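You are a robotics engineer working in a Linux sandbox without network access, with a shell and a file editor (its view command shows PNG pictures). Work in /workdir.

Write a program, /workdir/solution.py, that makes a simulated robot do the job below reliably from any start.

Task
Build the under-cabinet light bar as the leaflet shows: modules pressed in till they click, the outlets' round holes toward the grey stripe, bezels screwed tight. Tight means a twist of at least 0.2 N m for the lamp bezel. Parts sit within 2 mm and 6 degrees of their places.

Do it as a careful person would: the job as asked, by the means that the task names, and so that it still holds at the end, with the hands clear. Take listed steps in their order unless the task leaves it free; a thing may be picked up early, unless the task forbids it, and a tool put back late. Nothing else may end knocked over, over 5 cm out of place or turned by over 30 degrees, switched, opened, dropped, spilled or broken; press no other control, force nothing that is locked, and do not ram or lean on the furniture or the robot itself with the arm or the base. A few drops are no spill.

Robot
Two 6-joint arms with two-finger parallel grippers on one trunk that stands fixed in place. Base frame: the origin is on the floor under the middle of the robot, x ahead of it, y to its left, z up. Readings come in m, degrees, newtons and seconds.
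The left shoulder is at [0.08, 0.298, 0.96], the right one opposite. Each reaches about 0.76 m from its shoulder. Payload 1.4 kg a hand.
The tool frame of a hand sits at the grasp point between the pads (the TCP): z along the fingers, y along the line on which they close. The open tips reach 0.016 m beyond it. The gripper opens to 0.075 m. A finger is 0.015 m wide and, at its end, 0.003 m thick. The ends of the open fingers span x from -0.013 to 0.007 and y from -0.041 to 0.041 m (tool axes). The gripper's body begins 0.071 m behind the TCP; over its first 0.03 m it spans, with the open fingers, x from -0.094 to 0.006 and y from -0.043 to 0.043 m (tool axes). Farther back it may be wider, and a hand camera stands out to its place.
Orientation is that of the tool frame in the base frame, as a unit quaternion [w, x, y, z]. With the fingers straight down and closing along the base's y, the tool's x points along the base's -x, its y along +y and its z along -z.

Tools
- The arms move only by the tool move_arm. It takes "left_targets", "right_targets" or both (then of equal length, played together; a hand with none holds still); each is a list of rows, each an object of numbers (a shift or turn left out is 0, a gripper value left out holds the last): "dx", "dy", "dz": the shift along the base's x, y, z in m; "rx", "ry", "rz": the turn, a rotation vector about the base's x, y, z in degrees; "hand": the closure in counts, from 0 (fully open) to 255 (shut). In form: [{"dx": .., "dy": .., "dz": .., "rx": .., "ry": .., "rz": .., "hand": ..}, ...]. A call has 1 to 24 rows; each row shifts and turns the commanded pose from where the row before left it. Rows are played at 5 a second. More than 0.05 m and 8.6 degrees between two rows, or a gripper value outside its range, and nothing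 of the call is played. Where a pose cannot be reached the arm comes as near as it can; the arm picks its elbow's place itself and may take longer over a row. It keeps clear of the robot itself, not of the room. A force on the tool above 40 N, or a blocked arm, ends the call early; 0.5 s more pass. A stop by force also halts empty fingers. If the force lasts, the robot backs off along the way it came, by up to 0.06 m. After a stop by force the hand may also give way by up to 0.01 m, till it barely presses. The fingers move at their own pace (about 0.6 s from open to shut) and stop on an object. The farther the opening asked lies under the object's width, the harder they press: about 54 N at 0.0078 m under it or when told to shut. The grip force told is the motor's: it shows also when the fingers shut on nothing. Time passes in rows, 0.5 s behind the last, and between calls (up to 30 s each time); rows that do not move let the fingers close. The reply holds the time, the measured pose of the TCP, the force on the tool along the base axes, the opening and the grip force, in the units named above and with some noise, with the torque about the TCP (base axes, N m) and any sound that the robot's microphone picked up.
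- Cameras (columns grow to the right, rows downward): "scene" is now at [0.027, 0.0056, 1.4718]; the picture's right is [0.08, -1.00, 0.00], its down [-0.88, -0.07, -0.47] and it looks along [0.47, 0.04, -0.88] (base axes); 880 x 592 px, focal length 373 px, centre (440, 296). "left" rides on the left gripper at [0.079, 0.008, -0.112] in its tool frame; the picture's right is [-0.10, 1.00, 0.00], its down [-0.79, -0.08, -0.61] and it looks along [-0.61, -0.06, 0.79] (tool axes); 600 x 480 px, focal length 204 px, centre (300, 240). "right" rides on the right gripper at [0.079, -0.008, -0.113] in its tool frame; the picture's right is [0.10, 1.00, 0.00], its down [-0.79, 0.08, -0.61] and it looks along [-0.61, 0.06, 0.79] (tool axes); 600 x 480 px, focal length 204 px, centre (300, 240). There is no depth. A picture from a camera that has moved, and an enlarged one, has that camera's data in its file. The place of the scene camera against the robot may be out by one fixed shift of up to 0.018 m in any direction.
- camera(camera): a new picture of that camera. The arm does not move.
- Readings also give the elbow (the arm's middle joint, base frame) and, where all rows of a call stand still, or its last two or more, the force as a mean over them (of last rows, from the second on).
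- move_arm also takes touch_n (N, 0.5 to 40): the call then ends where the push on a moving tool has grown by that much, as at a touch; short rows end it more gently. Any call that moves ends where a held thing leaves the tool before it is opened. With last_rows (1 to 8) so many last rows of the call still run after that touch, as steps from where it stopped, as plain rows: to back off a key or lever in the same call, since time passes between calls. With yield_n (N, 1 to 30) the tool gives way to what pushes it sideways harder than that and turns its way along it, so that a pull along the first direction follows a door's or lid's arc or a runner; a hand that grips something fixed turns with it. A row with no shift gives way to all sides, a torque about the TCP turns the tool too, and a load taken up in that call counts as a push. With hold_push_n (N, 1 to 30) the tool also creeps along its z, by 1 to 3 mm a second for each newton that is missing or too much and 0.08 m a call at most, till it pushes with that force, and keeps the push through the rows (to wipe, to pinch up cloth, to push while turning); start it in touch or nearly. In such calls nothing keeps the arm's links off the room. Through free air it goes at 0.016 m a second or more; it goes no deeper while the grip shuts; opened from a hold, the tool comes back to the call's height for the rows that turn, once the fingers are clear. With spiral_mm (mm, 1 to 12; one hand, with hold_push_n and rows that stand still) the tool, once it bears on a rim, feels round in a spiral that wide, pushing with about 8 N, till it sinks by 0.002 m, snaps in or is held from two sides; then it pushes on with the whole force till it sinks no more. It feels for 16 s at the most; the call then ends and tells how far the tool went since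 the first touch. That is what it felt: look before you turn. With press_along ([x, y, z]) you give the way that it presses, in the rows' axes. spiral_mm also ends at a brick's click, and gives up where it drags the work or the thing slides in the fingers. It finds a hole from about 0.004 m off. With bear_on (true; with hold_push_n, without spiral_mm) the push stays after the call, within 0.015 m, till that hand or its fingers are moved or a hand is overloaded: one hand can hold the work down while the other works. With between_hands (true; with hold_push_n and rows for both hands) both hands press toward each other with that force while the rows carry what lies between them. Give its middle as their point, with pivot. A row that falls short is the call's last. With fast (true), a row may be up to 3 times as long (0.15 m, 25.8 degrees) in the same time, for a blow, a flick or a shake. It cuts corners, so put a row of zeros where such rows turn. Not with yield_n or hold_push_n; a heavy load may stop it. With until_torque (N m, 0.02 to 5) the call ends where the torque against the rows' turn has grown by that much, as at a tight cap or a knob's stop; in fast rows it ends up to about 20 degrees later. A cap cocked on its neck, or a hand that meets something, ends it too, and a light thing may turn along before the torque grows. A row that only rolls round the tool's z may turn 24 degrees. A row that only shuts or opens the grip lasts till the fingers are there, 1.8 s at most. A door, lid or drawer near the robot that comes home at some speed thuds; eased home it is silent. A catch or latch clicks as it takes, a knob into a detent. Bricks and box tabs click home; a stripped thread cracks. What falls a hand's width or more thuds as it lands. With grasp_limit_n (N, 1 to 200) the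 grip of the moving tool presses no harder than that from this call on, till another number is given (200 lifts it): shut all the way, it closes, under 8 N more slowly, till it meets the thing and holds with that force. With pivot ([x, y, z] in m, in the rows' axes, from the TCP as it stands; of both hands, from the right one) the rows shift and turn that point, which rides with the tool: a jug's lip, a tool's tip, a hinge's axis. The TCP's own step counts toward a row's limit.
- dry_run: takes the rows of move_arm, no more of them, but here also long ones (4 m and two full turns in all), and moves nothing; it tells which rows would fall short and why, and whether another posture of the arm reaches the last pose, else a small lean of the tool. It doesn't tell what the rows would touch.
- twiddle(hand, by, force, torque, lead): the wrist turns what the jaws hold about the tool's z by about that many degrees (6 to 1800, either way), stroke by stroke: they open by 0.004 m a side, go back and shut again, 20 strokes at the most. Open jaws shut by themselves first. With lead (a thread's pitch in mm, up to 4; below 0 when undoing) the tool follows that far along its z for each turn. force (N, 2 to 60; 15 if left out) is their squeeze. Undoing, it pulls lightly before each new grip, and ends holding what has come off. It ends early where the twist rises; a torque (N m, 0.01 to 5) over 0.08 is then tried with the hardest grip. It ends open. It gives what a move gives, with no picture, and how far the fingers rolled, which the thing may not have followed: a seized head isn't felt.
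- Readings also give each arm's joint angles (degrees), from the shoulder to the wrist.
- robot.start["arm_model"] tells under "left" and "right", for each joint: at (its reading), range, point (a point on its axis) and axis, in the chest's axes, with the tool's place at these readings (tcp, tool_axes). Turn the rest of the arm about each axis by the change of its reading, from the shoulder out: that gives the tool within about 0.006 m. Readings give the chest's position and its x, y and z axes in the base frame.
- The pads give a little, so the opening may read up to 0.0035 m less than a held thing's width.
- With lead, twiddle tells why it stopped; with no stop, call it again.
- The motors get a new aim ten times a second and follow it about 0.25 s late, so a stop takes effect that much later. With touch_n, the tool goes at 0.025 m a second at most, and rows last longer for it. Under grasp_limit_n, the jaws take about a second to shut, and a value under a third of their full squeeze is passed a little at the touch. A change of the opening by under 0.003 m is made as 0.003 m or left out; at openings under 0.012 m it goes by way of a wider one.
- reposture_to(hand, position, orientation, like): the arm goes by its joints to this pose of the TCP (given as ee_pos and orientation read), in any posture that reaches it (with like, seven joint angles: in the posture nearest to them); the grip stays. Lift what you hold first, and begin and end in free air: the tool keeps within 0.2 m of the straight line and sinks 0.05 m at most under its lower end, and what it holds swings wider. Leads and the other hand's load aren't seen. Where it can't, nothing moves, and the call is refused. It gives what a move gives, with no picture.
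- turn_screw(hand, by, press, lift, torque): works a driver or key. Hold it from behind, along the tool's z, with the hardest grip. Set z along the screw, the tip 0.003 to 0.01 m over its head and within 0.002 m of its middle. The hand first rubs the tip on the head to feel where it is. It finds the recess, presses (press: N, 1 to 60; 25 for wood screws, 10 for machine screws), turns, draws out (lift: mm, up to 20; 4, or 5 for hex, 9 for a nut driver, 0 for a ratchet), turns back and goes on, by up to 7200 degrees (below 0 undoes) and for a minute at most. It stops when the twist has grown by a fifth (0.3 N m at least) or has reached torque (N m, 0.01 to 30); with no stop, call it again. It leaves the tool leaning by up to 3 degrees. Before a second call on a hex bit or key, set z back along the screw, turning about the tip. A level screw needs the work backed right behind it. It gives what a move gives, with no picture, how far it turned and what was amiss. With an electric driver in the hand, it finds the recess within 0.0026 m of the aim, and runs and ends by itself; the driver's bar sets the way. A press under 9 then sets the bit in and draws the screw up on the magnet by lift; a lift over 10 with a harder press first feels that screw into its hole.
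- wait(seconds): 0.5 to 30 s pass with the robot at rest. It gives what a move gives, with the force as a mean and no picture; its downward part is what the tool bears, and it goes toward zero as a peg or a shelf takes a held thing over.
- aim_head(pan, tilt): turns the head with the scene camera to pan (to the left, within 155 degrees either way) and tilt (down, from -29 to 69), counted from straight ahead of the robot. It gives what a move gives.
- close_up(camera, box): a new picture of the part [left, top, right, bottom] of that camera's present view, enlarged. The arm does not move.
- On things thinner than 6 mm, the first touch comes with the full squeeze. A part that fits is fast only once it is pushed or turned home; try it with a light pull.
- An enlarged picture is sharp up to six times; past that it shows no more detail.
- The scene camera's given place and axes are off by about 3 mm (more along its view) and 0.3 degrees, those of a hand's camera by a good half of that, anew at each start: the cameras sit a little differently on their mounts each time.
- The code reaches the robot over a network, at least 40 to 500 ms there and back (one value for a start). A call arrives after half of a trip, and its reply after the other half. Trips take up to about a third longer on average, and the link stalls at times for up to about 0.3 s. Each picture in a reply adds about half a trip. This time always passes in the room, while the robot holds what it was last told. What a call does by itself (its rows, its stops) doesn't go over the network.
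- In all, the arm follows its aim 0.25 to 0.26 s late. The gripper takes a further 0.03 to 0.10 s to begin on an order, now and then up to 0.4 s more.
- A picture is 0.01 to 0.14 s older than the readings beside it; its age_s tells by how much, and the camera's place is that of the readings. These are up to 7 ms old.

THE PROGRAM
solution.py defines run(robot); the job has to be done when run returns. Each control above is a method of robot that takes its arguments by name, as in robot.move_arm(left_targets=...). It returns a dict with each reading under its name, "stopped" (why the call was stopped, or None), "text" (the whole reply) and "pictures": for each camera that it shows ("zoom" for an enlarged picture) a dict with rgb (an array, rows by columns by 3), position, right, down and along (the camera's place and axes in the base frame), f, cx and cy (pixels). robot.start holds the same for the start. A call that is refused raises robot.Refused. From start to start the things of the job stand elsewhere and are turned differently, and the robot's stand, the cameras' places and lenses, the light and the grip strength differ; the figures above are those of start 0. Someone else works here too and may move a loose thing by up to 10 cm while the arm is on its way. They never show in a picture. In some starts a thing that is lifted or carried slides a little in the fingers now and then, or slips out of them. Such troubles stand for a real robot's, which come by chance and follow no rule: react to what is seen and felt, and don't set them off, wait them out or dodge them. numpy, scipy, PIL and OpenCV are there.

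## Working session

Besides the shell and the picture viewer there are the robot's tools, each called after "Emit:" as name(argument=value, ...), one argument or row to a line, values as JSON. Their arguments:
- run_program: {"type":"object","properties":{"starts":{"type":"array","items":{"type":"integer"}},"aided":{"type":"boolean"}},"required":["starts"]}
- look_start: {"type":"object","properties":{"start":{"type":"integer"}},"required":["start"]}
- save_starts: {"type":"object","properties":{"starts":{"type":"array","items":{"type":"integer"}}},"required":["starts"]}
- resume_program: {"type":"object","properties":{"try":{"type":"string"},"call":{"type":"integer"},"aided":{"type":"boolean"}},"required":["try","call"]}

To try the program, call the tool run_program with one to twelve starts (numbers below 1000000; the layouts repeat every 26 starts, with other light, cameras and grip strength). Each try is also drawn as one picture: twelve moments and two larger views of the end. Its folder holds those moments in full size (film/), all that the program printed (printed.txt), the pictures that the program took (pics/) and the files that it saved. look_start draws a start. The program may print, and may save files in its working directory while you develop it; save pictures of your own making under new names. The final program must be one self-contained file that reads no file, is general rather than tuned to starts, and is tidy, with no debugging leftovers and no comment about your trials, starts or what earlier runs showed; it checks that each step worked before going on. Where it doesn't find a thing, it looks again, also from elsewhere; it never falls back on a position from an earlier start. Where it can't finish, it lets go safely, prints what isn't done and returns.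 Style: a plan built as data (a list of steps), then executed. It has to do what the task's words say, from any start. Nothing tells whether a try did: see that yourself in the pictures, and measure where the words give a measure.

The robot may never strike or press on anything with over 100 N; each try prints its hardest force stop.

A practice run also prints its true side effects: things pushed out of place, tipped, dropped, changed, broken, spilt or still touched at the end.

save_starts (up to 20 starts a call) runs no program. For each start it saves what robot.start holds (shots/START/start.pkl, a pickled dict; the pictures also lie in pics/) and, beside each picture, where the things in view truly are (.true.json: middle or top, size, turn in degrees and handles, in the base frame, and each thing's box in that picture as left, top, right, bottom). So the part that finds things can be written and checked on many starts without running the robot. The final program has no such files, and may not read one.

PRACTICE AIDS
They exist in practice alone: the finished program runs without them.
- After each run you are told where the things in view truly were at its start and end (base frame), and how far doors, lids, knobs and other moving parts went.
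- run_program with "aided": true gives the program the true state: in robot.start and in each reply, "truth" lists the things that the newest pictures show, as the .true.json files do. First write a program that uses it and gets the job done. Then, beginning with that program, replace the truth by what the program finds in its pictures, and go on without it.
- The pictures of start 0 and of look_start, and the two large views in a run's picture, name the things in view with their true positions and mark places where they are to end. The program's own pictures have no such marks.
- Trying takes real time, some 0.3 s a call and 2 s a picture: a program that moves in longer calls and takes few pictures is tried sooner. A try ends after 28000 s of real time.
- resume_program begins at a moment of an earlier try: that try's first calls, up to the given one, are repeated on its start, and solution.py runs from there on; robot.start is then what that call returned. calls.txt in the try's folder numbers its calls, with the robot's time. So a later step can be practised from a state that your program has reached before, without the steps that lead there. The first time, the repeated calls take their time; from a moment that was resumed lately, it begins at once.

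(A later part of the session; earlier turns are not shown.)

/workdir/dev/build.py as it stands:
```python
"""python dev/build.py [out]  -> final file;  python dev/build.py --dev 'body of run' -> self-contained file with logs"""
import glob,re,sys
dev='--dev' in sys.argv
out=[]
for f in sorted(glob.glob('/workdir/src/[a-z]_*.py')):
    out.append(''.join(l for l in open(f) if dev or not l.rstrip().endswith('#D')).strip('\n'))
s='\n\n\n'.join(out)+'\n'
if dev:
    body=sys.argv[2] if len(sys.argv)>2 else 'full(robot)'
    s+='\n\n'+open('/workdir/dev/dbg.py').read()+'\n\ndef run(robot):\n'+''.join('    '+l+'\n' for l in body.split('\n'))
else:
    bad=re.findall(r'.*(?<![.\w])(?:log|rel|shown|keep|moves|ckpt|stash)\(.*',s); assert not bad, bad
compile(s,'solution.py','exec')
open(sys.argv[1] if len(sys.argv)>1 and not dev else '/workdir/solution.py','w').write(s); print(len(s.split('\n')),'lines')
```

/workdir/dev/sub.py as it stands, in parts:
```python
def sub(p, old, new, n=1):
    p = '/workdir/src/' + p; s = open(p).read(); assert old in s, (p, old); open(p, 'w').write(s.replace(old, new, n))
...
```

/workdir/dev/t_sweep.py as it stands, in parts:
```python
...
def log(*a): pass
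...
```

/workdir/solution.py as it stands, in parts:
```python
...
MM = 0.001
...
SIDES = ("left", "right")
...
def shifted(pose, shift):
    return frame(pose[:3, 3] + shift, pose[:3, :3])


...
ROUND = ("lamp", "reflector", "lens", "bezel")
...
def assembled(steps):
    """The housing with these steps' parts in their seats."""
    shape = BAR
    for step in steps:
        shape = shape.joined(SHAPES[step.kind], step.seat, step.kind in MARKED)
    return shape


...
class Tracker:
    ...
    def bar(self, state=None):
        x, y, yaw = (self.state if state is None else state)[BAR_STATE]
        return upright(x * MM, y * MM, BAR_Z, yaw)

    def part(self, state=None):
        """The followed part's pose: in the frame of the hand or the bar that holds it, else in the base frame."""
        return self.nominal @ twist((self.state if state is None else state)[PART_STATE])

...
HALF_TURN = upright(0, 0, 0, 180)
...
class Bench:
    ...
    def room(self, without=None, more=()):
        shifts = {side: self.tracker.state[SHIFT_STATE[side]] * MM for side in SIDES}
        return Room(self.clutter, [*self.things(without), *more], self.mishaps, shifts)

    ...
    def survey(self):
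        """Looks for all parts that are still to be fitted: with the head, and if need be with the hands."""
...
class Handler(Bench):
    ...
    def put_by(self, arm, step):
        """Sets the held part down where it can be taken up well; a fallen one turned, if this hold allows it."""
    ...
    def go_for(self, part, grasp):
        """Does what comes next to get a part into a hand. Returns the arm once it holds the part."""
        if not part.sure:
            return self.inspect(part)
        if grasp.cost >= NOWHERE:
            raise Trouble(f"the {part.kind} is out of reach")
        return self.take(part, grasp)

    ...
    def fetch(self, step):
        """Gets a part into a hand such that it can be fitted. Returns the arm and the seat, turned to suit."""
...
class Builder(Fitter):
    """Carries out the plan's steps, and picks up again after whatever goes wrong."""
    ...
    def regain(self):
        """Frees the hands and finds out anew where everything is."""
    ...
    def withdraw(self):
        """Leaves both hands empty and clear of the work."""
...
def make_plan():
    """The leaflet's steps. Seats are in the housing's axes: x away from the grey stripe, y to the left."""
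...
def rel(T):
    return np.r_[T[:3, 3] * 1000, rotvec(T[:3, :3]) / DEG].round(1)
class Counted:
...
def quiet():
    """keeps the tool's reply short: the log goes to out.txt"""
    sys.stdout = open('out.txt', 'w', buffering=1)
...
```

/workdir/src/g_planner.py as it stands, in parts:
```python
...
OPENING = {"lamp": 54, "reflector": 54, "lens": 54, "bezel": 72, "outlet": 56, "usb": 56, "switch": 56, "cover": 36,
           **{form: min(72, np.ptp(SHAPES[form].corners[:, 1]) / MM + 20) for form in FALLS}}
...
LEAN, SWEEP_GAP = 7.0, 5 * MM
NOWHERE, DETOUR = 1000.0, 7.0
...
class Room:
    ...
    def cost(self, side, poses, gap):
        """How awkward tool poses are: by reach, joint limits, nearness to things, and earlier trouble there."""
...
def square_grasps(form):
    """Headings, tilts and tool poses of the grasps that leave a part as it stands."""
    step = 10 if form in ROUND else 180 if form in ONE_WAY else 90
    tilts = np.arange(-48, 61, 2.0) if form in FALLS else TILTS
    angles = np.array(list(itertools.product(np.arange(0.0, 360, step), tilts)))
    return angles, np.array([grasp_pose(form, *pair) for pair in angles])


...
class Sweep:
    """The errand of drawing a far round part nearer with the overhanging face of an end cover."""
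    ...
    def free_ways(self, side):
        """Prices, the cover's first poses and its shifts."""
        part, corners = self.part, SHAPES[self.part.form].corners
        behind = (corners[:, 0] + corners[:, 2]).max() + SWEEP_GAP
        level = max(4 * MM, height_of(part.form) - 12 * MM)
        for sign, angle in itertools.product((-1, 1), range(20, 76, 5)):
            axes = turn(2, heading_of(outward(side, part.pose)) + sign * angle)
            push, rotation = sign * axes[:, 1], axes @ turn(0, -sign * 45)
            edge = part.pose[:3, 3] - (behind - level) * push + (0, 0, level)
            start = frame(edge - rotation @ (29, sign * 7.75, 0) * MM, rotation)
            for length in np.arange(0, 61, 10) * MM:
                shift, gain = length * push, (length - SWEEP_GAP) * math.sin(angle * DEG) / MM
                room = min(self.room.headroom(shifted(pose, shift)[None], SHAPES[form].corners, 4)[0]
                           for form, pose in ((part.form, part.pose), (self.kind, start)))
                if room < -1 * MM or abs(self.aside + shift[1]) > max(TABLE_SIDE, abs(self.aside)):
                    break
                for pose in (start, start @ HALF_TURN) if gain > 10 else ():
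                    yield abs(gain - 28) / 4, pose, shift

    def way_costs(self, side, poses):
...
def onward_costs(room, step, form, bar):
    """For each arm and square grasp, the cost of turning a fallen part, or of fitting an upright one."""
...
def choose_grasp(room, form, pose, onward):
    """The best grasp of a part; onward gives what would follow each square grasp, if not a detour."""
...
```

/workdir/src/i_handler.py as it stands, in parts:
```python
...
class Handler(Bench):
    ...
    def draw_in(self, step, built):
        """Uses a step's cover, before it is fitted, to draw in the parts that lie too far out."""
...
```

```bash
cd /workdir; python - <<'EOF'
exec(open('/workdir/dev/sub.py').read())
sub('g_planner.py','''                for pose in (start, start @ HALF_TURN) if gain > 10 else ():
                    yield abs(gain - 28) / 4, pose, shift
''','''                if gain > 8:
                    grasps = shifted(part.pose, shift - SWEEP_GAP * push) @ square_grasps(part.form)[1]
                    then = self.room.cost(side, grasps, (OPENING[part.form] - 4) * MM).min()
                    for pose in (start, start @ HALF_TURN):
                        yield min(then, 20) / 2 + abs(gain - 28) / 6, pose, shift
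''')
EOF
python dev/t_sweep.py -5 > /tmp/o1.txt & python dev/t_sweep.py -22 > /tmp/o2.txt; wait; cat /tmp/o1.txt /tmp/o2.txt | grep tilt
cat > /tmp/body41.txt <<'EOF'
quiet(); c = Builder(Counted(robot), make_plan()); c.regain()
S = int(os.getcwd().split('start')[-1]); anyhow = dict.fromkeys(SIDES, 0)
def step_of(p): return next(s for s in reversed(c.plan) if s.kind == p.kind)
def attempt(name, f):
    log('#####', name)
    try:
        if not c.informed: c.regain()
        f()
    except (Trouble, robot.Refused) as e:
        log('TROUBLE', e); c.informed = False; c.mishaps.append(c.arm.pose())
def best(p): return choose_grasp(c.room(p), p.form, p.pose, anyhow)
def bring(p):
    for _ in range(3):
        gg = best(p); log('grasp', p.form, rel(p.pose)[[0, 1, 5]], gg)
        arm = c.go_for(p, gg)
        if arm:
            return c.put_by(arm, step_of(p))
def hardest():
    bring(max((p for p in c.parts if p.kind in ROUND), key=lambda p: best(p).cost % 900))
def forced(kind):
    p = max((p for p in c.parts if p.kind == kind), key=lambda p: p.pose[0, 3])
    sweep = Sweep(c.room(p), c.tracker.bar(), p); log('forced', rel(p.pose))
    if min(map(np.min, onward_costs(sweep.room, sweep, 'cover', c.tracker.bar()).values())) >= NOWHERE: return
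    arm, _ = c.fetch(sweep); c.sweep(arm, sweep); log('expected', rel(p.pose)); c.put_by(arm, c.plan[0]); c.survey()
built = assembled([o for o in c.plan if o.kind not in ROUND])
for k in range(2): attempt('draw in', lambda: c.draw_in(c.plan[0], built))
if S == 5: attempt('reflector', lambda: forced('reflector'))
if S == 7: attempt('lamp', lambda: forced('lamp'))
for k in range(1 if S in (5, 7) else 2): attempt('hardest', hardest)
c.withdraw()
EOF
python dev/build.py --dev "$(cat /tmp/body41.txt)"; tail -5 solution.py
```

```text
5 -5 3s lens[ 770. -357.] r tilt 42 (ok -12.0) cost 9.2 shift [-26.  15.] first grasp r 42 10; worst 12 lens
12 -5 6s lens[704. -26.] r tilt 36 (ok -12.0) cost 3.8 shift [-30.  -2.] first grasp l 21 9; worst 4 lens
5 -22 6s lens[ 770. -357.] r tilt 54 (ok 42.0) cost 13.7 shift [-21.  21.] first grasp l 18 20; worst 1013 lens
7 -22 2s bezel[687. -20.] l tilt 48 (ok 42.0) cost 2.9 shift [-37. -16.] first grasp r 0 7; worst 20 usb
8 -22 6s bezel[687. -51.] r tilt 39 (ok -12.0) cost 0.9 shift [-37.  16.] first grasp l 0 7; bezel[768. 323.] l tilt 51 (ok 45.0) cost 2.5 shift [-33. -50.] first grasp l 51 3; worst 21 bezel
10 -22 3s bezel[680.  -5.] r tilt 42 (ok 33.0) cost 2.3 shift [-20. -35.] first grasp r 42 2; bezel[768. 196.] l tilt 60 (ok 48.0) cost 2.5 shift [-37. -33.] first grasp l 54 5; worst 22 outlet
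12 -22 4s lens[704. -26.] r tilt 39 (ok 33.0) cost 9.5 shift [-49.  10.] first grasp l 36 15; worst 18 bezel
2913 lines
    for k in range(2): attempt('draw in', lambda: c.draw_in(c.plan[0], built))
    if S == 5: attempt('reflector', lambda: forced('reflector'))
    if S == 7: attempt('lamp', lambda: forced('lamp'))
    for k in range(1 if S in (5, 7) else 2): attempt('hardest', hardest)
    c.withdraw()
```

Emit:
run_program(
  starts=[10,5,12,7],
)

```text
start 10: the program ran to its end; ended at 220 s after 123 calls; force stops 0; side effects: none; picture: runs/041_start10/film.png
truly, at the start (base frame, m): reflector middle [0.455, -0.077, 0.746], turned 36.0 degrees; frosted lens middle [0.679, -0.235, 0.746], turned 166.0 degrees; reflector middle [0.443, 0.024, 0.746], turned -179.0 degrees; frosted lens middle [0.376, -0.152, 0.746], turned -19.0 degrees; reflector middle [0.467, -0.24, 0.746], turned -130.0 degrees; frosted lens middle [0.458, -0.164, 0.746], turned -80.0 degrees; end cover middle [0.464, -0.347, 0.755], turned 137.0 degrees; end cover middle [0.353, 0.188, 0.755], turned -35.0 degrees; lamp module middle [0.433, 0.22, 0.75], turned -37.0 degrees; lamp bezel middle [0.764, 0.196, 0.759], turned -109.0 degrees; lamp module middle [0.328, 0.061, 0.75], turned 130.0 degrees; lamp bezel middle [0.674, 0.088, 0.759], turned -80.0 degrees; lamp module middle [0.409, 0.368, 0.75], turned 167.0 degrees; lamp bezel middle [0.679, -0.004, 0.759], turned -75.0 degrees; outlet module middle [0.687, -0.093, 0.756], turned -111.0 degrees; outlet module middle [0.477, 0.096, 0.756], turned 141.0 degrees
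truly, at the end (base frame, m): reflector middle [0.455, -0.077, 0.746], turned 36.0 degrees; frosted lens middle [0.679, -0.235, 0.746], turned 166.0 degrees; reflector middle [0.443, 0.024, 0.746], turned -179.0 degrees; frosted lens middle [0.376, -0.152, 0.746], turned -19.0 degrees; reflector middle [0.467, -0.24, 0.746], turned -130.0 degrees; frosted lens middle [0.458, -0.164, 0.746], turned -80.0 degrees; end cover middle [0.464, -0.347, 0.755], turned 137.0 degrees; end cover middle [0.364, -0.025, 0.755], turned -48.0 degrees; lamp module middle [0.433, 0.22, 0.75], turned -37.0 degrees; lamp bezel middle [0.744, 0.173, 0.759], turned -108.0 degrees; lamp module middle [0.328, 0.061, 0.75], turned 130.0 degrees; lamp bezel middle [0.674, 0.088, 0.759], turned -80.0 degrees; lamp module middle [0.409, 0.368, 0.75], turned 167.0 degrees; lamp bezel middle [0.679, -0.004, 0.759], turned -75.0 degrees; outlet module middle [0.687, -0.093, 0.756], turned -111.0 degrees; outlet module middle [0.477, 0.096, 0.756], turned 141.0 degrees

start 5: the program ran to its end; ended at 260 s after 145 calls; force stops 0; side effects: none; picture: runs/041_start5/film.png
truly, at the start (base frame, m): reflector middle [0.624, 0.109, 0.746], turned 134.0 degrees; frosted lens middle [0.768, -0.358, 0.746], turned 172.0 degrees; reflector middle [0.406, -0.002, 0.746], turned -128.0 degrees; frosted lens middle [0.377, -0.22, 0.746], turned -110.0 degrees; reflector middle [0.434, -0.151, 0.746], turned -90.0 degrees; frosted lens middle [0.647, -0.235, 0.746], turned -17.0 degrees; end cover middle [0.453, -0.385, 0.755], turned 8.0 degrees; end cover middle [0.579, 0.23, 0.755], turned 1.0 degrees; lamp module middle [0.328, 0.066, 0.75], turned -13.0 degrees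; lamp bezel middle [0.731, 0.17, 0.759], turned 31.0 degrees; lamp module middle [0.451, -0.098, 0.75], turned -174.0 degrees; lamp bezel middle [0.623, -0.026, 0.759], turned -93.0 degrees; lamp module middle [0.305, 0.159, 0.75], turned -36.0 degrees; lamp bezel middle [0.633, -0.144, 0.759], turned -80.0 degrees; outlet module middle [0.357, -0.135, 0.756], turned 27.0 degrees; outlet module middle [0.649, -0.328, 0.756], turned 18.0 degrees
truly, at the end (base frame, m): reflector middle [0.596, 0.112, 0.746], turned 131.0 degrees; frosted lens middle [0.351, -0.049, 0.746], turned -161.0 degrees; reflector middle [0.406, -0.002, 0.746], turned -128.0 degrees; frosted lens middle [0.377, -0.22, 0.746], turned -110.0 degrees; reflector middle [0.434, -0.151, 0.746], turned -90.0 degrees; frosted lens middle [0.647, -0.235, 0.746], turned -17.0 degrees; end cover middle [0.419, 0.084, 0.755], turned 60.0 degrees; end cover middle [0.579, 0.23, 0.755], turned 1.0 degrees; lamp module middle [0.328, 0.066, 0.75], turned -13.0 degrees; lamp bezel middle [0.731, 0.17, 0.759], turned 31.0 degrees; lamp module middle [0.451, -0.098, 0.75], turned -174.0 degrees; lamp bezel middle [0.623, -0.026, 0.759], turned -93.0 degrees; lamp module middle [0.305, 0.159, 0.75], turned -36.0 degrees; lamp bezel middle [0.633, -0.144, 0.759], turned -80.0 degrees; outlet module middle [0.357, -0.135, 0.756], turned 27.0 degrees; outlet module middle [0.649, -0.328, 0.756], turned 18.0 degrees

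start 12: the program ran to its end; ended at 148 s after 72 calls; force stops 0; side effects: none; picture: runs/041_start12/film.png
truly, at the start (base frame, m): reflector middle [0.457, 0.201, 0.746], turned -100.0 degrees; frosted lens middle [0.702, -0.027, 0.746], turned -137.0 degrees; reflector middle [0.376, 0.439, 0.746], turned -98.0 degrees; frosted lens middle [0.666, -0.117, 0.746], turned -31.0 degrees; reflector middle [0.481, 0.053, 0.746], turned -179.0 degrees; frosted lens middle [0.523, -0.179, 0.746], turned 70.0 degrees; end cover middle [0.701, -0.187, 0.755], turned 101.0 degrees; end cover middle [0.562, 0.427, 0.755], turned 169.0 degrees; lamp module middle [0.438, 0.291, 0.75], turned -45.0 degrees; lamp bezel middle [0.697, 0.281, 0.759], turned -131.0 degrees; lamp module middle [0.403, 0.14, 0.75], turned 14.0 degrees; lamp bezel middle [0.673, 0.433, 0.759], turned 62.0 degrees; lamp module middle [0.396, 0.021, 0.75], turned 90.0 degrees; lamp bezel middle [0.688, 0.103, 0.759], turned 23.0 degrees; outlet module middle [0.482, -0.001, 0.756], turned 95.0 degrees; outlet module middle [0.597, -0.209, 0.756], turned 71.0 degrees
truly, at the end (base frame, m): reflector middle [0.457, 0.201, 0.746], turned -100.0 degrees; frosted lens middle [0.321, -0.019, 0.746], turned -127.0 degrees; reflector middle [0.376, 0.439, 0.746], turned -98.0 degrees; frosted lens middle [0.666, -0.117, 0.746], turned -31.0 degrees; reflector middle [0.481, 0.053, 0.746], turned -179.0 degrees; frosted lens middle [0.523, -0.179, 0.746], turned 70.0 degrees; end cover middle [0.701, -0.187, 0.755], turned 101.0 degrees; end cover middle [0.562, 0.427, 0.755], turned 169.0 degrees; lamp module middle [0.438, 0.291, 0.75], turned -45.0 degrees;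 lamp bezel middle [0.697, 0.281, 0.759], turned -131.0 degrees; lamp module middle [0.403, 0.14, 0.75], turned 14.0 degrees; lamp bezel middle [0.673, 0.433, 0.759], turned 62.0 degrees; lamp module middle [0.396, 0.021, 0.75], turned 90.0 degrees; lamp bezel middle [0.681, 0.043, 0.759], turned 13.0 degrees; outlet module middle [0.482, -0.001, 0.756], turned 95.0 degrees; outlet module middle [0.597, -0.209, 0.756], turned 71.0 degrees

start 7: the program ran to its end; ended at 266 s after 153 calls; force stops 0; side effects: none; picture: runs/041_start7/film.png
truly, at the start (base frame, m): reflector middle [0.476, 0.081, 0.746], turned 25.0 degrees; frosted lens middle [0.349, -0.135, 0.746], turned 8.0 degrees; reflector middle [0.425, -0.113, 0.746], turned 3.0 degrees; frosted lens middle [0.497, -0.157, 0.746], turned 99.0 degrees; reflector middle [0.428, 0.189, 0.746], turned 104.0 degrees; frosted lens middle [0.362, -0.262, 0.746], turned 127.0 degrees; end cover middle [0.452, -0.385, 0.755], turned 106.0 degrees; end cover middle [0.704, 0.297, 0.755], turned -39.0 degrees; lamp module middle [0.324, 0.057, 0.75], turned -15.0 degrees; lamp bezel middle [0.329, 0.22, 0.759], turned 154.0 degrees; lamp module middle [0.365, -0.021, 0.75], turned -160.0 degrees; lamp bezel middle [0.701, 0.186, 0.759], turned -90.0 degrees; lamp module middle [0.542, 0.246, 0.75], turned 14.0 degrees; lamp bezel middle [0.686, -0.021, 0.759], turned 90.0 degrees; outlet module middle [0.464, -0.043, 0.756], turned -128.0 degrees; outlet module middle [0.694, -0.31, 0.756], turned -16.0 degrees
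truly, at the end (base frame, m): reflector middle [0.476, 0.081, 0.746], turned 25.0 degrees; frosted lens middle [0.349, -0.135, 0.746], turned 8.0 degrees; reflector middle [0.425, -0.113, 0.746], turned 3.0 degrees; frosted lens middle [0.497, -0.157, 0.746], turned 99.0 degrees; reflector middle [0.428, 0.189, 0.746], turned 104.0 degrees; frosted lens middle [0.362, -0.262, 0.746], turned 127.0 degrees; end cover middle [0.393, 0.112, 0.755], turned 60.0 degrees; end cover middle [0.704, 0.297, 0.755], turned -39.0 degrees; lamp module middle [0.324, 0.057, 0.75], turned -15.0 degrees; lamp bezel middle [0.329, 0.22, 0.759], turned 154.0 degrees; lamp module middle [0.365, -0.021, 0.75], turned -160.0 degrees; lamp bezel middle [0.701, 0.186, 0.759], turned -90.0 degrees; lamp module middle [0.516, 0.282, 0.75], turned 14.0 degrees; lamp bezel middle [0.444, -0.227, 0.759], turned 79.0 degrees; outlet module middle [0.464, -0.043, 0.756], turned -128.0 degrees; outlet module middle [0.694, -0.31, 0.756], turned -16.0 degrees
```

```bash
cd /workdir; for s in 10 5 12 7; do echo "=== $s"; grep -v "stray?\|examine\|  far \|head: " runs/041_start$s/out.txt | cut -c1-210 | head -120; done
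```

```text
=== 10
  23 calibrated {'left': np.int64(6), 'right': np.int64(6)} [575.  -29.5  -0.2] [ 0.6  2.  -7.6  0.2  0.   0.1]
  30 survey 18 cover(462,-346) cover(351,188)? outlet(687,-92) outlet(476,96) usb(700,-353) switch(563,-374) lamp(327,62) lamp(432,220) lamp(409,369) reflector(466,-239) reflector(453,-76) reflector(442,24) len
  30 CKPT 0 t=36
  30 ##### draw in
  30 far bezel [767.1 196.9] [154, 18]
  30 choose cover [ 351.9  188.9 -126.8] left [  4.  36. 180.  54.   0.   0.]
  35   look 0.67 [-0.7 -1.4 -0.   0.   0.   1.2] bar 0.91 [575.9 -30.4  -0.3]
  35   sighted cover [-0.7 -1.4 -0.   0.   0.   1.2] facing 1.00
  35 choose cover [ 351.2  190.3 -125.6] left [  4.2  36.  180.   54.    0.    0. ]
  41   look 0.75 [ 0.5 -1.   0.   0.   0.  -0.1] bar 0.84 [576.  -30.6  -0.3]
  41   sighted cover [ 0.5 -1.   0.   0.   0.  -0.1] facing 2.33
  41   settle [ 0.1 -0.7 13.2]
  42   settle [-0.9  0.1 -0.6]
  44   look 0.77 [ 0.5 -0.9  0.   0.   0.  -0.1]
  44   settle [-1.3  1.4 -0.9]
  45   shut 14.8
  47   look 0.86 [ 1.1 -0.2  0.7  0.6 -0.4 -0. ]
  47   mount cost 2.6 of 11.2 held [ 1.6 -0.6  0.8 -0.4 -0.3  0.5]
  47   sweep [785.5 252.2 770.8 -22.9 -51.1 123.5] [-37.3 -33.3  -0. ]
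  52   look 0.87 [-0.2 -0.2  0.4  0.5 -0.   0. ]
  53   look 0.92 [ 0.9 -0.4  0.  -0.   0.   0. ]
  53   swept from [ 0.9 -0.4  0. ]
  54   settle [-0.7  2.4  3. ]
  55   settle [0.5 4.8 5.4]
  56   settle [-0.   2.5  2.3]
  57   swept to [ -1.3 -12.5  -1.6  -1.6   0.5   1.5] [9.6, -0.5, -3.0]
  59   look 0.78 [-0.3 -0.2  0.4  0.6  0.   0.1]
  62   ** left hand out of reach, approached as far as the arm can: row 14 (row 14: joint 4 at its end (1 is at the shoulder); short by 0.006 m and 2.0 degrees)
  62 TROUBLE the left arm didn't get where it was sent
  62 ##### draw in
  66   look 0.78 [ 0.9  0.3  0.6  0.4 -0.3 -0.8]
  70   set down [ 0.2  1.3  4.8 -0.6  0.4 -0.2]
  82 survey 19 cover(462,-346) cover(364,-24) outlet(688,-94) outlet(477,95) usb(700,-353) switch(563,-375) lamp(329,61) lamp(435,219) lamp(412,368) reflector(466,-240) reflector(455,-77) reflector(443,24) lens
  82 CKPT 0 t=142
  82 ##### hardest
  82 grasp bezel [746.  171.3   0. ] Grasp(cost=np.float64(18.662366348677434), side='left', opening=0.07200000000000001, heading=np.float64(345.0), tilt=np.float64(64.5), bank=np.float64(0.0), short=np.float64
  90   look 0.75 [0.1 0.6 0.1 0.  0.  0. ] bar 0.89 [575.5 -30.4  -0.2]
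  90   sighted bezel [0.1 0.6 0.1 0.  0.  0. ] facing 1.00
  90 grasp bezel [744.  172.1   0. ] Grasp(cost=np.float64(10.916640609602508), side='left', opening=0.07200000000000001, heading=np.float64(350.0), tilt=np.float64(60.0), bank=0, short=0)
  95   look 0.90 [ 2.8 -1.3  0.   0.  -0.   0. ] bar 0.00 [575.3 -30.3  -0.2]
  95   sighted bezel [ 2.8 -1.3  0.  -0.  -0.   0. ] facing 1.00
  95   settle [-2.4  3.4 11.7]
  96   settle [-0.2  3.1  5.3]
  97   settle [-5.3  1.2 -4.5]
  99   settle [-1.9  0.4  7.3]
 100   settle [0.4 0.6 8.4]
 101   settle [-6.   0.5 -7.7]
 103   look 0.51 [ 2.7 -1.5  0.   0.  -0.   0. ]
 103   settle [-3.7  1.1  1.9]
 104   settle [-3.8  1.5  0.6]
 105   settle [-5.5  0.8 -3.3]
 107   settle [-3.6  0.5  3.7]
 108   settle [-4.7  0.3 -1.8]
 110   settle [-6.  -0.8 -6.8]
 112   settle [-4.2  0.2 -2.5]
 114 TROUBLE the left hand doesn't come to rest where it should
 114 ##### hardest
 117 TROUBLE the left arm didn't get where it was sent
withdrawing: the left arm didn't get where it was sent
=== 5
  23 calibrated {'left': np.int64(6), 'right': np.int64(6)} [525.4 -79.7   0.1] [-0.7 -3.8 -8.3  0.1 -0.   0. ]
  30 survey 18 cover(579,229) cover(453,-384) outlet(648,-327) outlet(357,-134) usb(310,-214) switch(445,-250) lamp(328,66) lamp(304,159) lamp(451,-97) reflector(434,-150) reflector(406,-2) reflector(624,108) l
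  30 CKPT 0 t=35
  30 ##### draw in
  30 far lens [ 769.3 -357.7] [18, 42]
  30 choose cover [ 453.3 -384.3  -81.8] right [ 6.3 36.   0.  39.   0.   0. ]
  35   look 0.80 [-0.2  0.   0.   0.   0.  -0.1] bar 0.67 [525.1 -80.   -0. ]
  35   sighted cover [-0.2  0.   0.   0.   0.  -0.1] facing 2.32
  35   settle [-0.8  3.4 14.8]
  36   settle [-0.2  4.   2.6]
  37   settle [0.9 1.9 0.9]
  39   look 0.79 [-0.3 -0.  -0.   0.   0.  -0.2]
  39   settle [ 2.  -1.1  0.6]
  40   shut 14.7
  42   look 0.86 [ 1.2 -0.1  0.2  0.1  0.2 -0.3]
  42   mount cost 5.8 of 12.4 held [-0.6  0.2  0.4 -0.1 -0.6 -0.3]
  42   sweep [ 786.1 -400.6  749.5  -40.7  -23.7   57.1] [-26.1  14.8   0. ]
  47   look 0.88 [ 1.5  0.   0.1  0.5  0.1 -0.5]
  48   look 0.73 [-1.4 -0.3 -0.  -0.   0.   0. ]
  48   swept from [-1.4 -0.3 -0. ]
  49   settle [-1.  -0.8  0.3]
  50   swept to [-1.9 -0.8 -4.7 -1.2 -0.2  0.1] [10.2, -2.0, -2.6]
  52   look 0.87 [ 1.6  0.   0.1  0.5  0.1 -0.5]
  57   look 0.83 [ 1.9 -0.1 -0.2 -0.1 -0.  -0.2]
  61   set down [ 1.2 -1.5  5.5 -0.3 -0.5 -0.2]
  73 survey 18 cover(424,173)? cover(579,229) outlet(648,-327) outlet(357,-135) usb(309,-214) switch(445,-250) lamp(304,159) lamp(328,66) lamp(451,-97) reflector(434,-150) reflector(406,-2) reflector(624,108) l
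  73 ##### draw in
  73 ##### reflector
  73 forced [624.5 108.2 740.    0.    0.    0. ]
  73 choose cover [424.4 173.5  20. ] left [ 1.5 36.   0.  15.   0.   0. ]
  77   look 0.84 [-0.3  0.5 -0.   0.   0.   0.2] bar 0.90 [525.1 -80.2   0. ]
  77   sighted cover [-0.3  0.5 -0.   0.   0.   0.2] facing 1.00
  77 choose cover [424.  173.9  20.2] left [ 1.5 36.   0.  15.   0.   0. ]
  82   look 0.83 [-0.1 -0.4  0.   0.   0.   0.2] bar 0.92 [525.1 -80.4  -0. ]
  82   sighted cover [-0.1 -0.4  0.   0.   0.   0.2] facing 1.52
  82   settle [ 1.9 -0.4 15.5]
  83   settle [ 0.5  1.1 -0. ]
  85   look 0.86 [-0.1 -0.4  0.   0.  -0.   0.2]
  85   settle [ 0.7 -0.9  0.4]
  86   shut 14.7
  88   look 0.82 [ 0.7  0.1 -0.3  0.3 -0.3  0.4]
  88   mount cost 1.3 of 8.2 held [-0.2  0.1 -0.   0.4  0.2  0.3]
  88   sweep [663.  134.8 749.5  34.3 -36.6 -88.4] [-29.9   2.   -0. ]
  93   look 0.88 [ 1.1  0.1 -0.8  0.9 -0.7  0.3]
  94   look 0.89 [-1.9  2.4  0.   0.   0.   0. ]
  94   swept from [-1.9  2.4  0. ]
  95   settle [-0.3 -0.7 -0.3]
  96   swept to [-3.9 -1.7 -4.2  0.   0.2  0.3] [6.2, -1.4, -1.8]
  98   look 0.85 [ 1.2  0.1 -0.9  0.9 -0.8  0.3]
  98 expected [599.6 109.9 740.    0.    0.    0. ]
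 102   look 0.82 [ 0.6 -0.  -0.3  0.4 -0.   0.1]
 106   set down [-0.9 -1.8  1.2 -0.1  0.1 -0.1]
 117 survey 18 cover(418,82) cover(579,229) outlet(648,-328) outlet(357,-136) usb(309,-215) switch(445,-250) lamp(328,65) lamp(304,158) lamp(451,-98) reflector(434,-151) reflector(406,-2) reflector(596,111) len
 117 ##### hardest
 117 grasp lens [ 745.3 -346.     0. ] Grasp(cost=np.float64(6.220311702102068), side='right', opening=0.047, heading=np.float64(10.0), tilt=np.float64(51.0), bank=0, short=0)
 122   look 0.71 [-1.9  0.6 -0.   0.   0.   0. ] bar 0.00 [525.2 -80.6  -0. ]
 122   sighted lens [-1.9  0.6 -0.   0.   0.   0. ] facing 1.00
 122   settle [ 3.9 -1.4 19.6]
 123   settle [ 0.9 -2.7  2.8]
 124   settle [-1.1 -1.8 -3.9]
 126   look 0.69 [-1.9  1.  -0.  -0.  -0.   0. ]
 126   settle [ 1.1 -2.3  3.6]
 127   settle [ 0.6 -1.5 -0.2]
 128   shut 37.8
 130   look 0.76 [-1.  -0.3  2.1  0.  -2.7 -0. ]
 135   look 0.76 [-2.1 -0.5  2.2  0.5 -2.8 -0. ]
 139   set down [ 2.6  1.   2.   0.3 -0.5  0. ]
=== 12
  23 calibrated {'left': np.int64(6), 'right': np.int64(6)} [576.4 120.5  -0.1] [-3.2 -6.7 -4.5  0.1 -0.1 -0. ]
  30 survey 20 cover(701,-187)? cover(564,425) outlet(482,0) outlet(597,-208) usb(305,-123) switch(392,-178) lamp(398,21) lamp(405,140) lamp(440,291) reflector(457,201) reflector(481,53) reflector(377,439) lens
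  30 CKPT 0 t=45
  30 ##### draw in
  30 ##### draw in
  30 ##### hardest
  30 grasp lens [704.1 -27.4   0. ] Grasp(cost=np.float64(7.187775697909341), side='right', opening=0.054, heading=np.float64(40.0), tilt=np.float64(54.0), bank=0, short=0)
  36   look 0.67 [-0.9  1.3 -0.   0.   0.   0. ] bar 0.66 [576.7 120.3  -0.2]
  36   sighted lens [-0.9  1.3 -0.   0.   0.   0. ] facing 1.00
  36   settle [ 1.3 -0.7 16.5]
  37   settle [ 1.3 -1.2  0.8]
  39   look 0.71 [-1.   0.8 -0.   0.   0.   0. ]
  39   settle [-0.6  0.2 -2. ]
  41   settle [-0.9 -0.9 -2.5]
  43   settle [-2.5 -1.1 -3.3]
  45   settle [-1.1 -0.8 -2.3]
  46   shut 37.6
  48   look 0.70 [-0.3 -0.4  0.8  0.1 -0.8 -0. ]
  52   look 0.81 [-1.  -0.2  0.9  0.6 -0.9  0. ]
  56   set down [ 3.4  1.7  3.3  0.7 -0.5  0.1]
  57 ##### hardest
  57 grasp bezel [689.2 102.7   0. ] Grasp(cost=np.float64(0.5315716603737162), side='left', opening=0.07200000000000001, heading=np.float64(330.0), tilt=np.float64(45.0), bank=0, short=0)
  66   look 0.16 [-0. -0. -0.  0.  0.  0.] bar 0.90 [576.9 120.3  -0.1]
  66 TROUBLE the bezel isn't where it was
=== 7
  23 calibrated {'left': np.int64(6), 'right': np.int64(6)} [575.2 -29.8   0.1] [ 4.2 -4.1 -8.1  0.2  0.1  0.2]
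  30 survey 18 cover(703,297) cover(451,-385) outlet(694,-310) outlet(465,-43) usb(685,-96) switch(499,-304) lamp(324,57) lamp(365,-20) lamp(542,246) reflector(425,-113) reflector(428,189) reflector(475,80) len
  30 CKPT 0 t=35
  30 ##### draw in
  30 far bezel [686.3 -21.2] [90, 30]
  30 choose cover [ 451.9 -385.9   15. ] right [ 5.5 36.   0.  39.   0.   0. ]
  35   look 0.73 [0.9 0.1 0.  0.  0.  0.9] bar 0.73 [575.  -30.4   0.1]
  35   sighted cover [ 0.9  0.1  0.  -0.   0.   0.9] facing 2.40
  35   settle [-1.4  2.4 17.2]
  36   settle [ 1.8  0.6 -0.3]
  38   look 0.74 [0.8 0.  0.  0.  0.  0.8]
  38   settle [1.2 1.1 0.1]
  39   shut 14.8
  41   look 0.94 [-0.6 -0.8  0.2  0.3  0.4 -0.3]
  41   mount cost 6.9 of 9.7 held [-1.4  1.   1.4  0.  -0.5 -0.5]
  41   sweep [697.5  35.9 770.8  43.  -16.1 -38.8] [-19.7 -22.6  -0. ]
  46   look 0.80 [-1.1 -1.   0.4  0.1  0.6 -0.3]
  47   look 0.87 [-3.2  0.5  0.   0.  -0.   0. ]
  47   swept from [-3.2  0.5  0. ]
  48   settle [ 0.1 -3.1 -3. ]
  50   settle [ 0.2 -2.6 -2.5]
  52   settle [-0.1 -0.7 -1.7]
  53   swept to [-1.7  6.9 -3.1  1.3  0.3  0.4] [9.0, 5.7, -3.0]
  55   look 0.84 [-1.1 -1.1  0.4  0.1  0.6 -0.3]
  59   look 0.79 [-0.4 -0.9  0.1  0.   0.3 -0.1]
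  63   set down [ 2.1  1.   4.6  0.1 -0.2 -0.2]
  75 survey 19 cover(396,108)? cover(703,296) outlet(694,-310) outlet(465,-43) usb(685,-97) switch(499,-303) lamp(324,56) lamp(542,245) lamp(365,-20) reflector(425,-113) reflector(428,188) reflector(476,80) len
  75 ##### draw in
  75 ##### lamp
  75 forced [542.5 245.3 740.    0.    0.    0. ]
  75 choose cover [396.8 108.8  10. ] left [ 0.3 36.   0.   3.   0.   0. ]
  81   look 0.85 [-0.2  1.4  0.   0.   0.  -0.5] bar 0.87 [575.1 -30.3   0. ]
  81   sighted cover [-0.2  1.4  0.   0.   0.  -0.5] facing 1.00
  81 choose cover [396.4 110.2   9.5] left [ 0.3 36.   0.   3.   0.   0. ]
  89   look 0.82 [-1.3  0.5 -0.   0.  -0.   0.4] bar 0.92 [575.4 -30.4  -0. ]
  89   sighted cover [-1.3  0.5 -0.   0.  -0.   0.4] facing 2.23
  89   settle [ 1.   1.6 16. ]
  90   settle [1.  0.7 0.8]
  92   look 0.78 [-1.3  0.4 -0.   0.   0.   0.5]
  92   settle [ 1.1  1.7 -0.9]
  93   shut 14.8
  95   look 0.85 [ 0.4 -0.2 -0.  -1.  -0.1  0.1]
  95   mount cost 0.3 of 8.0 held [-0.  -0.4  2.1 -1.   0.1  0.1]
  95   sweep [538.7 198.5 754.1 -43.7 -13.2  31.8] [-27.6  41.7   0. ]
  99   look 0.93 [ 0.1 -0.3  0.4 -0.7  0.8 -0.3]
 100   look 0.84 [-1.7 -0.1  0.   0.   0.   0. ]
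 100   swept from [-1.7 -0.1  0. ]
 101   settle [-1.1 -1.   1.1]
 102   swept to [-1.9 -0.5 -4.4 -0.2  0.  -0. ] [5.6, 0.4, -3.3]
 104   look 0.89 [ 0.1 -0.3  0.5 -0.7  0.8 -0.3]
 104 expected [517.7 282.8 740.    0.    0.    0. ]
 108   look 0.90 [ 0.3 -0.4 -0.1 -0.6  0.3 -0.3]
 112   set down [-3.5  1.3  0.4 -0.   0.5 -0. ]
 123 survey 18 cover(393,111) cover(705,296) outlet(694,-310) outlet(465,-43) usb(685,-97) switch(499,-303) lamp(324,56) lamp(365,-20) lamp(516,281) reflector(425,-113) reflector(428,188) reflector(476,80) lens
 123 ##### hardest
 123 grasp bezel [677.8 -32.1   0. ] Grasp(cost=np.float64(8.820178247639104), side='right', opening=0.065, heading=np.float64(20.0), tilt=np.float64(51.0), bank=0, short=0)
 129   look 0.89 [-0.6  0.5  0.   0.  -0.   0. ] bar 0.96 [575.9 -30.1  -0. ]
 129   sighted bezel [-0.6  0.5  0.   0.  -0.   0. ] facing 1.00
 129   settle [ 8.9 -5.7 30.7]
 130   settle [ 6.  -5.2 15.4]
 131   settle [-0.3 -2.9  5.7]
 133   look 0.89 [-0.5  0.7  0.   0.  -0.   0. ]
 133   settle [ 1.5 -3.   2.1]
 134   settle [ 2.4 -1.6  3.1]
 135   settle [ 1.7 -1.2  4.1]
 136   settle [-0.7 -0.7  0.5]
 137   shut 56.4
 139   look 0.91 [ 0.1 -0.6 -0.   0.3 -0.2  0. ]
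 143   look 0.88 [ 0.2 -0.6 -0.   0.3 -0.2  0. ]
 147   set down [-0.5 -0.9  1.   0.1 -0.1 -0.3]
```

```bash
cd /workdir; cat dev/t_moves.py; python dev/t_moves.py runs/041_start10/moves.pkl 0 200 | tail -75 | cut -c1-230; tail -30 runs/041_start10/calls.txt | cut -c1-200
```

```text
import pickle,glob,sys,numpy as np
np.set_printoptions(suppress=True,linewidth=250,precision=2)
def load(p):
    out=[]
    with open(p,'rb') as f:
        while True:
            try: out.append(pickle.load(f))
            except EOFError: return out
if __name__=='__main__':
    R=load(sys.argv[1]); a,b=int(sys.argv[2]),int(sys.argv[3])
    for n,side,(q0,aim0,lag0),path,rest,q,aim,lag,fr in R:
        if a<=n<=b:
            f=lambda v:' '.join('%6.2f'%x for x in v)
            print('%3d %s r%d n%2d | want %s | got %s | aim-q %s'%(n,side[0],rest,len(path),f(path[-1]-q0),f(q-path[-1]),f(aim-q)))
 31 l r2 n 2 | want   0.00  -0.63  -6.09   6.68  -0.00  -0.00 | got  -0.13  -0.47   0.36   0.15  -0.01  -0.13 | aim-q   0.40  -0.91  -1.16   0.67   0.55  -0.48
 32 l r2 n15 | want -72.78 -14.91  19.46 -26.75   8.10  15.92 | got  -0.14  -0.19  -0.22   0.45   0.05   0.70 | aim-q  -0.14  -1.17   1.06  -1.26   0.49  -0.09
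 33 l r3 n14 | want  -0.12  12.93  21.32 -34.32  -0.05  -0.46 | got  -0.14   1.12  -0.31   0.20  -0.04   0.33 | aim-q  -0.14   0.24   1.16  -1.03   0.19  -0.88
 37 l r2 n 4 | want  -0.00  -8.89  -7.00  15.82  -0.00   0.00 | got  -0.31   0.07   0.04  -0.78   0.03  -0.07 | aim-q   0.03  -1.25  -0.90   1.62   0.12  -0.51
 38 l r2 n19 | want -23.54  19.86 -19.16  37.26 -65.21 -113.73 | got   0.44  -0.17   0.68  -0.61   0.16   1.28 | aim-q  -0.71   1.35  -1.54   1.51  -0.70  -1.86
 39 l r3 n 9 | want  -0.34  12.03   5.70 -17.18  -0.36  -1.39 | got   0.04   0.11  -0.35   0.65   0.29  -0.79 | aim-q  -0.32   1.09   1.23  -1.56  -0.84   0.19
 42 l r3 n 3 | want  -0.20   1.93   1.19  -3.76  -0.43   0.81 | got  -0.10   0.06   0.18  -0.04   0.16  -0.38 | aim-q  -0.17   1.14   0.73  -0.91  -0.71   0.97
 43 l r3 n 4 | want   0.11   2.85   0.14  -3.09  -0.15   0.63 | got  -0.03  -0.16   0.31  -0.00   0.10  -0.57 | aim-q   0.06   1.35   0.59  -0.95  -0.66   1.21
 46 l r2 n 3 | want  -0.00  -4.42  -0.53   4.90  -0.00  -0.00 | got   0.07  -0.00  -0.30   0.14   0.09   0.37 | aim-q  -0.04  -1.20  -0.59   0.81  -0.64   0.30
 48 l r2 n 7 | want  -0.00 -13.37  -7.06  20.36   0.00   0.00 | got   0.05  -0.18  -0.20   0.61  -0.04   0.20 | aim-q  -0.02  -1.02  -0.66   0.33  -0.51   0.47
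 50 l r2 n43 | want  36.08  53.39 -72.76 -51.34  69.43 155.13 | got   0.12   1.52  -5.62   2.65   0.62  -0.70 | aim-q   0.16  -0.33   4.77  -3.57  -0.06   1.36
 51 l r3 n 8 | want   0.02   6.67   7.48 -12.53  -0.26   0.66 | got   0.02  -0.28  -0.40   0.09  -0.18   0.18 | aim-q   0.25   1.39  -0.43  -1.07  -0.35   0.49
 54 l r3 n 7 | want  -0.05   4.87  -3.47  -0.52  -0.34  -0.19 | got  -0.04  -0.90   1.04   0.14  -0.13   0.08 | aim-q   0.15   2.02  -1.88  -0.35  -0.38  -0.41
 55 l r3 n 1 | want  -0.04   0.91  -1.04  -0.04   0.13  -0.27 | got  -0.02   0.01  -1.14   0.92   0.15  -0.03 | aim-q   0.04   1.12   0.30  -1.34   0.24  -0.63
 56 l r3 n 1 | want  -0.02  -0.01   1.14  -0.95   0.09  -0.03 | got   0.04  -0.28   0.68  -0.71  -0.08  -0.09 | aim-q  -0.06   1.25   0.16  -0.28   0.53  -0.58
 57 l r3 n18 | want  -3.77 -11.99  25.69 -13.63  -3.27  -1.54 | got   0.32   0.51  -1.35  -1.45  -0.56   0.16 | aim-q  -0.59  -1.64   2.12   0.47   0.06  -0.82
 58 l r2 n 4 | want  -0.00  -4.29   1.28   2.99  -0.00  -0.00 | got  -0.30   0.89   0.41   0.88  -0.08  -0.29 | aim-q   0.02  -2.09   0.40   0.09  -0.41  -0.38
 60 l r2 n 8 | want   0.00 -11.80  -2.62  14.38  -0.00   0.00 | got  -0.17   0.27  -0.44   1.42  -0.05  -0.18 | aim-q  -0.11  -1.52  -0.36  -0.53  -0.43  -0.49
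 62 l r2 n43 | want -52.03  -3.82 -11.93  93.14 -64.38 -162.68 | got   6.45  -0.62  -1.75  -9.67   8.27  21.41 | aim-q  -6.73  -0.65   0.98  10.51  -8.76 -22.08
 64 l r2 n 6 | want  -6.43   7.65  16.34 -12.15  -7.96 -20.72 | got  -0.07   1.30  -0.78   1.00  -0.31  -1.29 | aim-q  -0.20  -0.03   1.55  -1.84  -0.18   0.62
 65 l r3 n 2 | want   0.07   0.24   1.44  -2.94   0.31   1.29 | got   0.04   0.04  -0.37   0.08  -0.21  -0.29 | aim-q  -0.04   1.20   1.14  -0.93   0.70   0.96
 67 l r1 n 4 | want   0.12   2.08  -0.37  -0.43   0.27  -0.88 | got  -0.05   0.01  -0.51   0.22  -0.26  -0.06 | aim-q   0.21   1.23  -0.23  -1.07   0.77  -0.63
 71 l r2 n 3 | want   0.00  -2.52  -0.60   3.08  -0.00  -0.00 | got  -0.02   0.78  -0.64   0.76  -0.00  -0.29 | aim-q   0.18  -2.02  -0.13   0.09   0.51  -0.40
 72 l r2 n 4 | want  -0.00  -2.86  -1.53   4.36   0.00   0.00 | got   0.09   0.37  -0.40   0.20   0.01  -0.10 | aim-q   0.07  -1.72  -0.31   0.58   0.50  -0.59
 74 l r2 n23 | want 115.99 -51.26  44.33 -20.46  56.80 109.37 | got   0.02  -1.27  -0.10   0.29   0.24  -0.69 | aim-q   0.25  -0.11   0.79  -1.06   0.27   1.38
 75 l r3 n 1 | want   0.03   1.59   1.84  -2.34  -0.24   0.95 | got   0.17   0.62   0.28   0.07   0.26   0.07 | aim-q   0.11   0.74   0.41  -0.85  -0.77   0.63
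 84 l r2 n 2 | want   0.00  -0.69  -3.26   3.91   0.00   0.00 | got  -0.10  -0.03  -0.13   0.25  -0.16   0.01 | aim-q   0.38  -1.24  -0.56   0.53  -0.37   0.69
 85 l r2 n19 | want -66.58  39.17 -54.55  -9.96  -3.43  -1.13 | got  -0.51   0.10   0.14   0.36   0.01  -0.16 | aim-q   0.23   1.17  -0.81  -1.13  -0.54  -0.54
 86 l r3 n13 | want   0.25   3.57  21.36 -25.52  -0.01  -0.10 | got   0.40   0.05  -0.84   0.41  -0.05   0.11 | aim-q  -0.14   1.21   1.52  -1.19  -0.48  -0.80
 92 l r2 n 5 | want  -0.25  25.32 -34.75 -15.80  -0.69  -0.33 | got   0.05   2.64  -2.32   1.35   0.28  -0.03 | aim-q  -0.23  -1.38   1.61  -2.14  -0.81  -0.66
 93 l r3 n 1 | want  -0.28  -1.82   2.68  -2.47  -0.27   0.01 | got   0.11   0.33  -0.12  -0.80  -0.12  -0.05 | aim-q  -0.35  -1.56   0.78   0.01  -0.41  -0.52
 96 l r3 n 3 | want  -0.24   3.66  -5.05   1.74   0.13  -0.06 | got   0.18   0.15  -0.49  -0.43  -0.16  -0.08 | aim-q  -0.42   1.14  -0.18  -0.36   0.32  -0.53
 97 l r3 n 2 | want  -0.18   0.16   0.25   0.44   0.33   0.07 | got   0.11  -1.59   4.05  -1.11   0.14   0.08 | aim-q  -0.35   2.86  -3.40   1.90   0.40  -0.18
 98 l r1 n 3 | want  -0.11   0.70  -3.78   2.29  -0.04   0.01 | got   0.05  -1.90   2.50  -1.51  -0.07   0.01 | aim-q  -0.30   0.54  -3.04   2.39   0.31  -0.05
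 99 l r3 n 3 | want  -0.05   2.57  -2.75   0.61   0.00   0.00 | got   0.03  -1.41   1.97  -0.83  -0.01  -0.04 | aim-q  -0.28   2.77  -2.52  -0.05   0.25   0.01
100 l r3 n 2 | want  -0.03   1.68  -1.97   0.58   0.01   0.04 | got   0.06   0.11  -1.29   0.12   0.05   0.01 | aim-q  -0.30   1.31   0.63  -1.00   0.22   0.13
101 l r3 n 2 | want  -0.06  -0.09   1.29  -0.11  -0.05   0.02 | got   0.05  -1.08   3.52  -0.84  -0.01  -0.08 | aim-q  -0.30   2.49  -2.90   1.72   0.06   0.28
102 l r3 n 3 | want  -0.05   3.50  -3.25  -1.31  -0.04   0.08 | got   0.06  -1.31   1.93  -1.21   0.13   0.01 | aim-q  -0.31   2.75  -2.43   0.30  -0.23   0.42
104 l r3 n 1 | want  -0.14   1.28  -2.21   0.88  -0.19   0.06 | got   0.12   0.33  -0.83   0.94  -0.15  -0.05 | aim-q  -0.37   1.15   0.23  -0.11  -0.37   0.58
105 l r3 n 1 | want  -0.12  -0.32   0.84  -0.66   0.04   0.07 | got   0.01  -1.08   2.31  -0.82  -0.15  -0.00 | aim-q  -0.26  -0.39  -1.74   0.05  -0.07   0.60
106 l r1 n 3 | want  -0.01  -0.08  -2.05   1.48   0.23   0.01 | got   0.03   3.52  -5.99   4.71  -0.10   0.06 | aim-q  -0.27  -4.79   5.54  -3.99   0.52   0.55
107 l r3 n 2 | want  -0.02  -2.61   5.74  -5.34   0.27  -0.06 | got   0.03   1.11  -2.54   1.75   0.01   0.08 | aim-q  -0.27  -0.67   2.99  -2.47   0.50   0.06
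108 l r3 n 1 | want  -0.02  -0.93   2.80  -2.00   0.01  -0.17 | got   0.02   1.03  -2.30   1.55  -0.01  -0.11 | aim-q  -0.26  -2.30   2.82  -2.32   0.52  -0.58
109 l r1 n 2 | want  -0.01  -2.11   2.31  -0.64   0.01  -0.05 | got   0.05  -0.53   0.38  -0.47   0.25   0.04 | aim-q  -0.29  -0.85   0.18   1.28   0.27  -0.72
110 l r3 n 3 | want  -0.04   1.44  -0.38  -0.18  -0.25  -0.04 | got  -0.02   0.15   1.04  -0.66  -0.06  -0.10 | aim-q  -0.23   1.22  -1.60  -0.06  -0.36  -0.58
111 l r1 n 3 | want   0.02  -0.79  -1.30   1.32  -0.18   0.10 | got  -0.03   1.08  -2.53   0.43  -0.17  -0.04 | aim-q  -0.16  -2.44   1.89   0.38  -0.32   0.08
112 l r3 n 2 | want   0.06  -0.44   2.53  -1.09   0.15   0.18 | got   0.05   0.62  -0.01   0.10  -0.09  -0.12 | aim-q  -0.06   0.73   0.65   0.33   0.35   0.69
113 l r1 n 2 | want   0.04  -1.26   0.27   0.75   0.28   0.22 | got   0.04   1.21  -0.17  -0.55   0.02  -0.04 | aim-q   0.01  -2.56   0.81   1.36   0.50   0.72
114 l r3 n 2 | want  -0.01  -0.56   0.17  -0.29   0.05   0.06 | got   0.02  -1.34   2.76  -1.77  -0.05   0.17 | aim-q   0.02  -0.01  -2.13   0.95   0.57   0.51
117 l r2 n 4 | want   0.00  -5.11   3.46   1.63   0.00   0.00 | got  -0.02   0.89   3.18  -1.21   0.19   0.18 | aim-q   0.06  -2.11  -2.59   2.00   0.32   0.50
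119 l r2 n 4 | want  -0.00  -3.44   0.01   3.40  -0.00  -0.00 | got   0.07   1.28  -8.26   3.44   0.24   0.50 | aim-q  -0.03  -2.49   7.67  -2.65   0.27   0.18
122 l r2 n24 | want  66.68 -67.87  73.59  45.71   3.68   0.62 | got   0.47  -0.59  -3.47   3.30   0.46   0.97 | aim-q  -0.23  -0.63   4.06  -2.52   0.05  -0.29
123 l r3 n 1 | want  -0.36   0.90   5.22  -5.09  -0.46  -0.97 | got   0.18   0.59  -1.23   1.31   0.17   0.25 | aim-q  -0.43   0.62   1.82  -2.08  -0.68  -0.93
94 173.8 s camera
95 173.9 s close_up
96 176.0 s move_arm
97 177.8 s move_arm
98 179.2 s move_arm
99 181.0 s move_arm
100 182.5 s move_arm
101 184.3 s move_arm
102 186.1 s move_arm
103 186.2 s close_up
104 188.0 s move_arm
105 189.4 s move_arm
106 190.9 s move_arm
107 192.5 s move_arm
108 193.9 s move_arm
109 195.1 s move_arm
110 196.9 s move_arm
111 198.2 s move_arm
112 199.8 s move_arm
113 201.0 s move_arm
114 202.6 s move_arm
115 204.2 s wait
116 205.5 s move_arm
117 207.3 s move_arm
118 208.8 s wait
119 210.6 s move_arm
120 212.2 s wait
121 217.6 s move_arm
122 218.6 s move_arm
123 220.0 s move_arm
```

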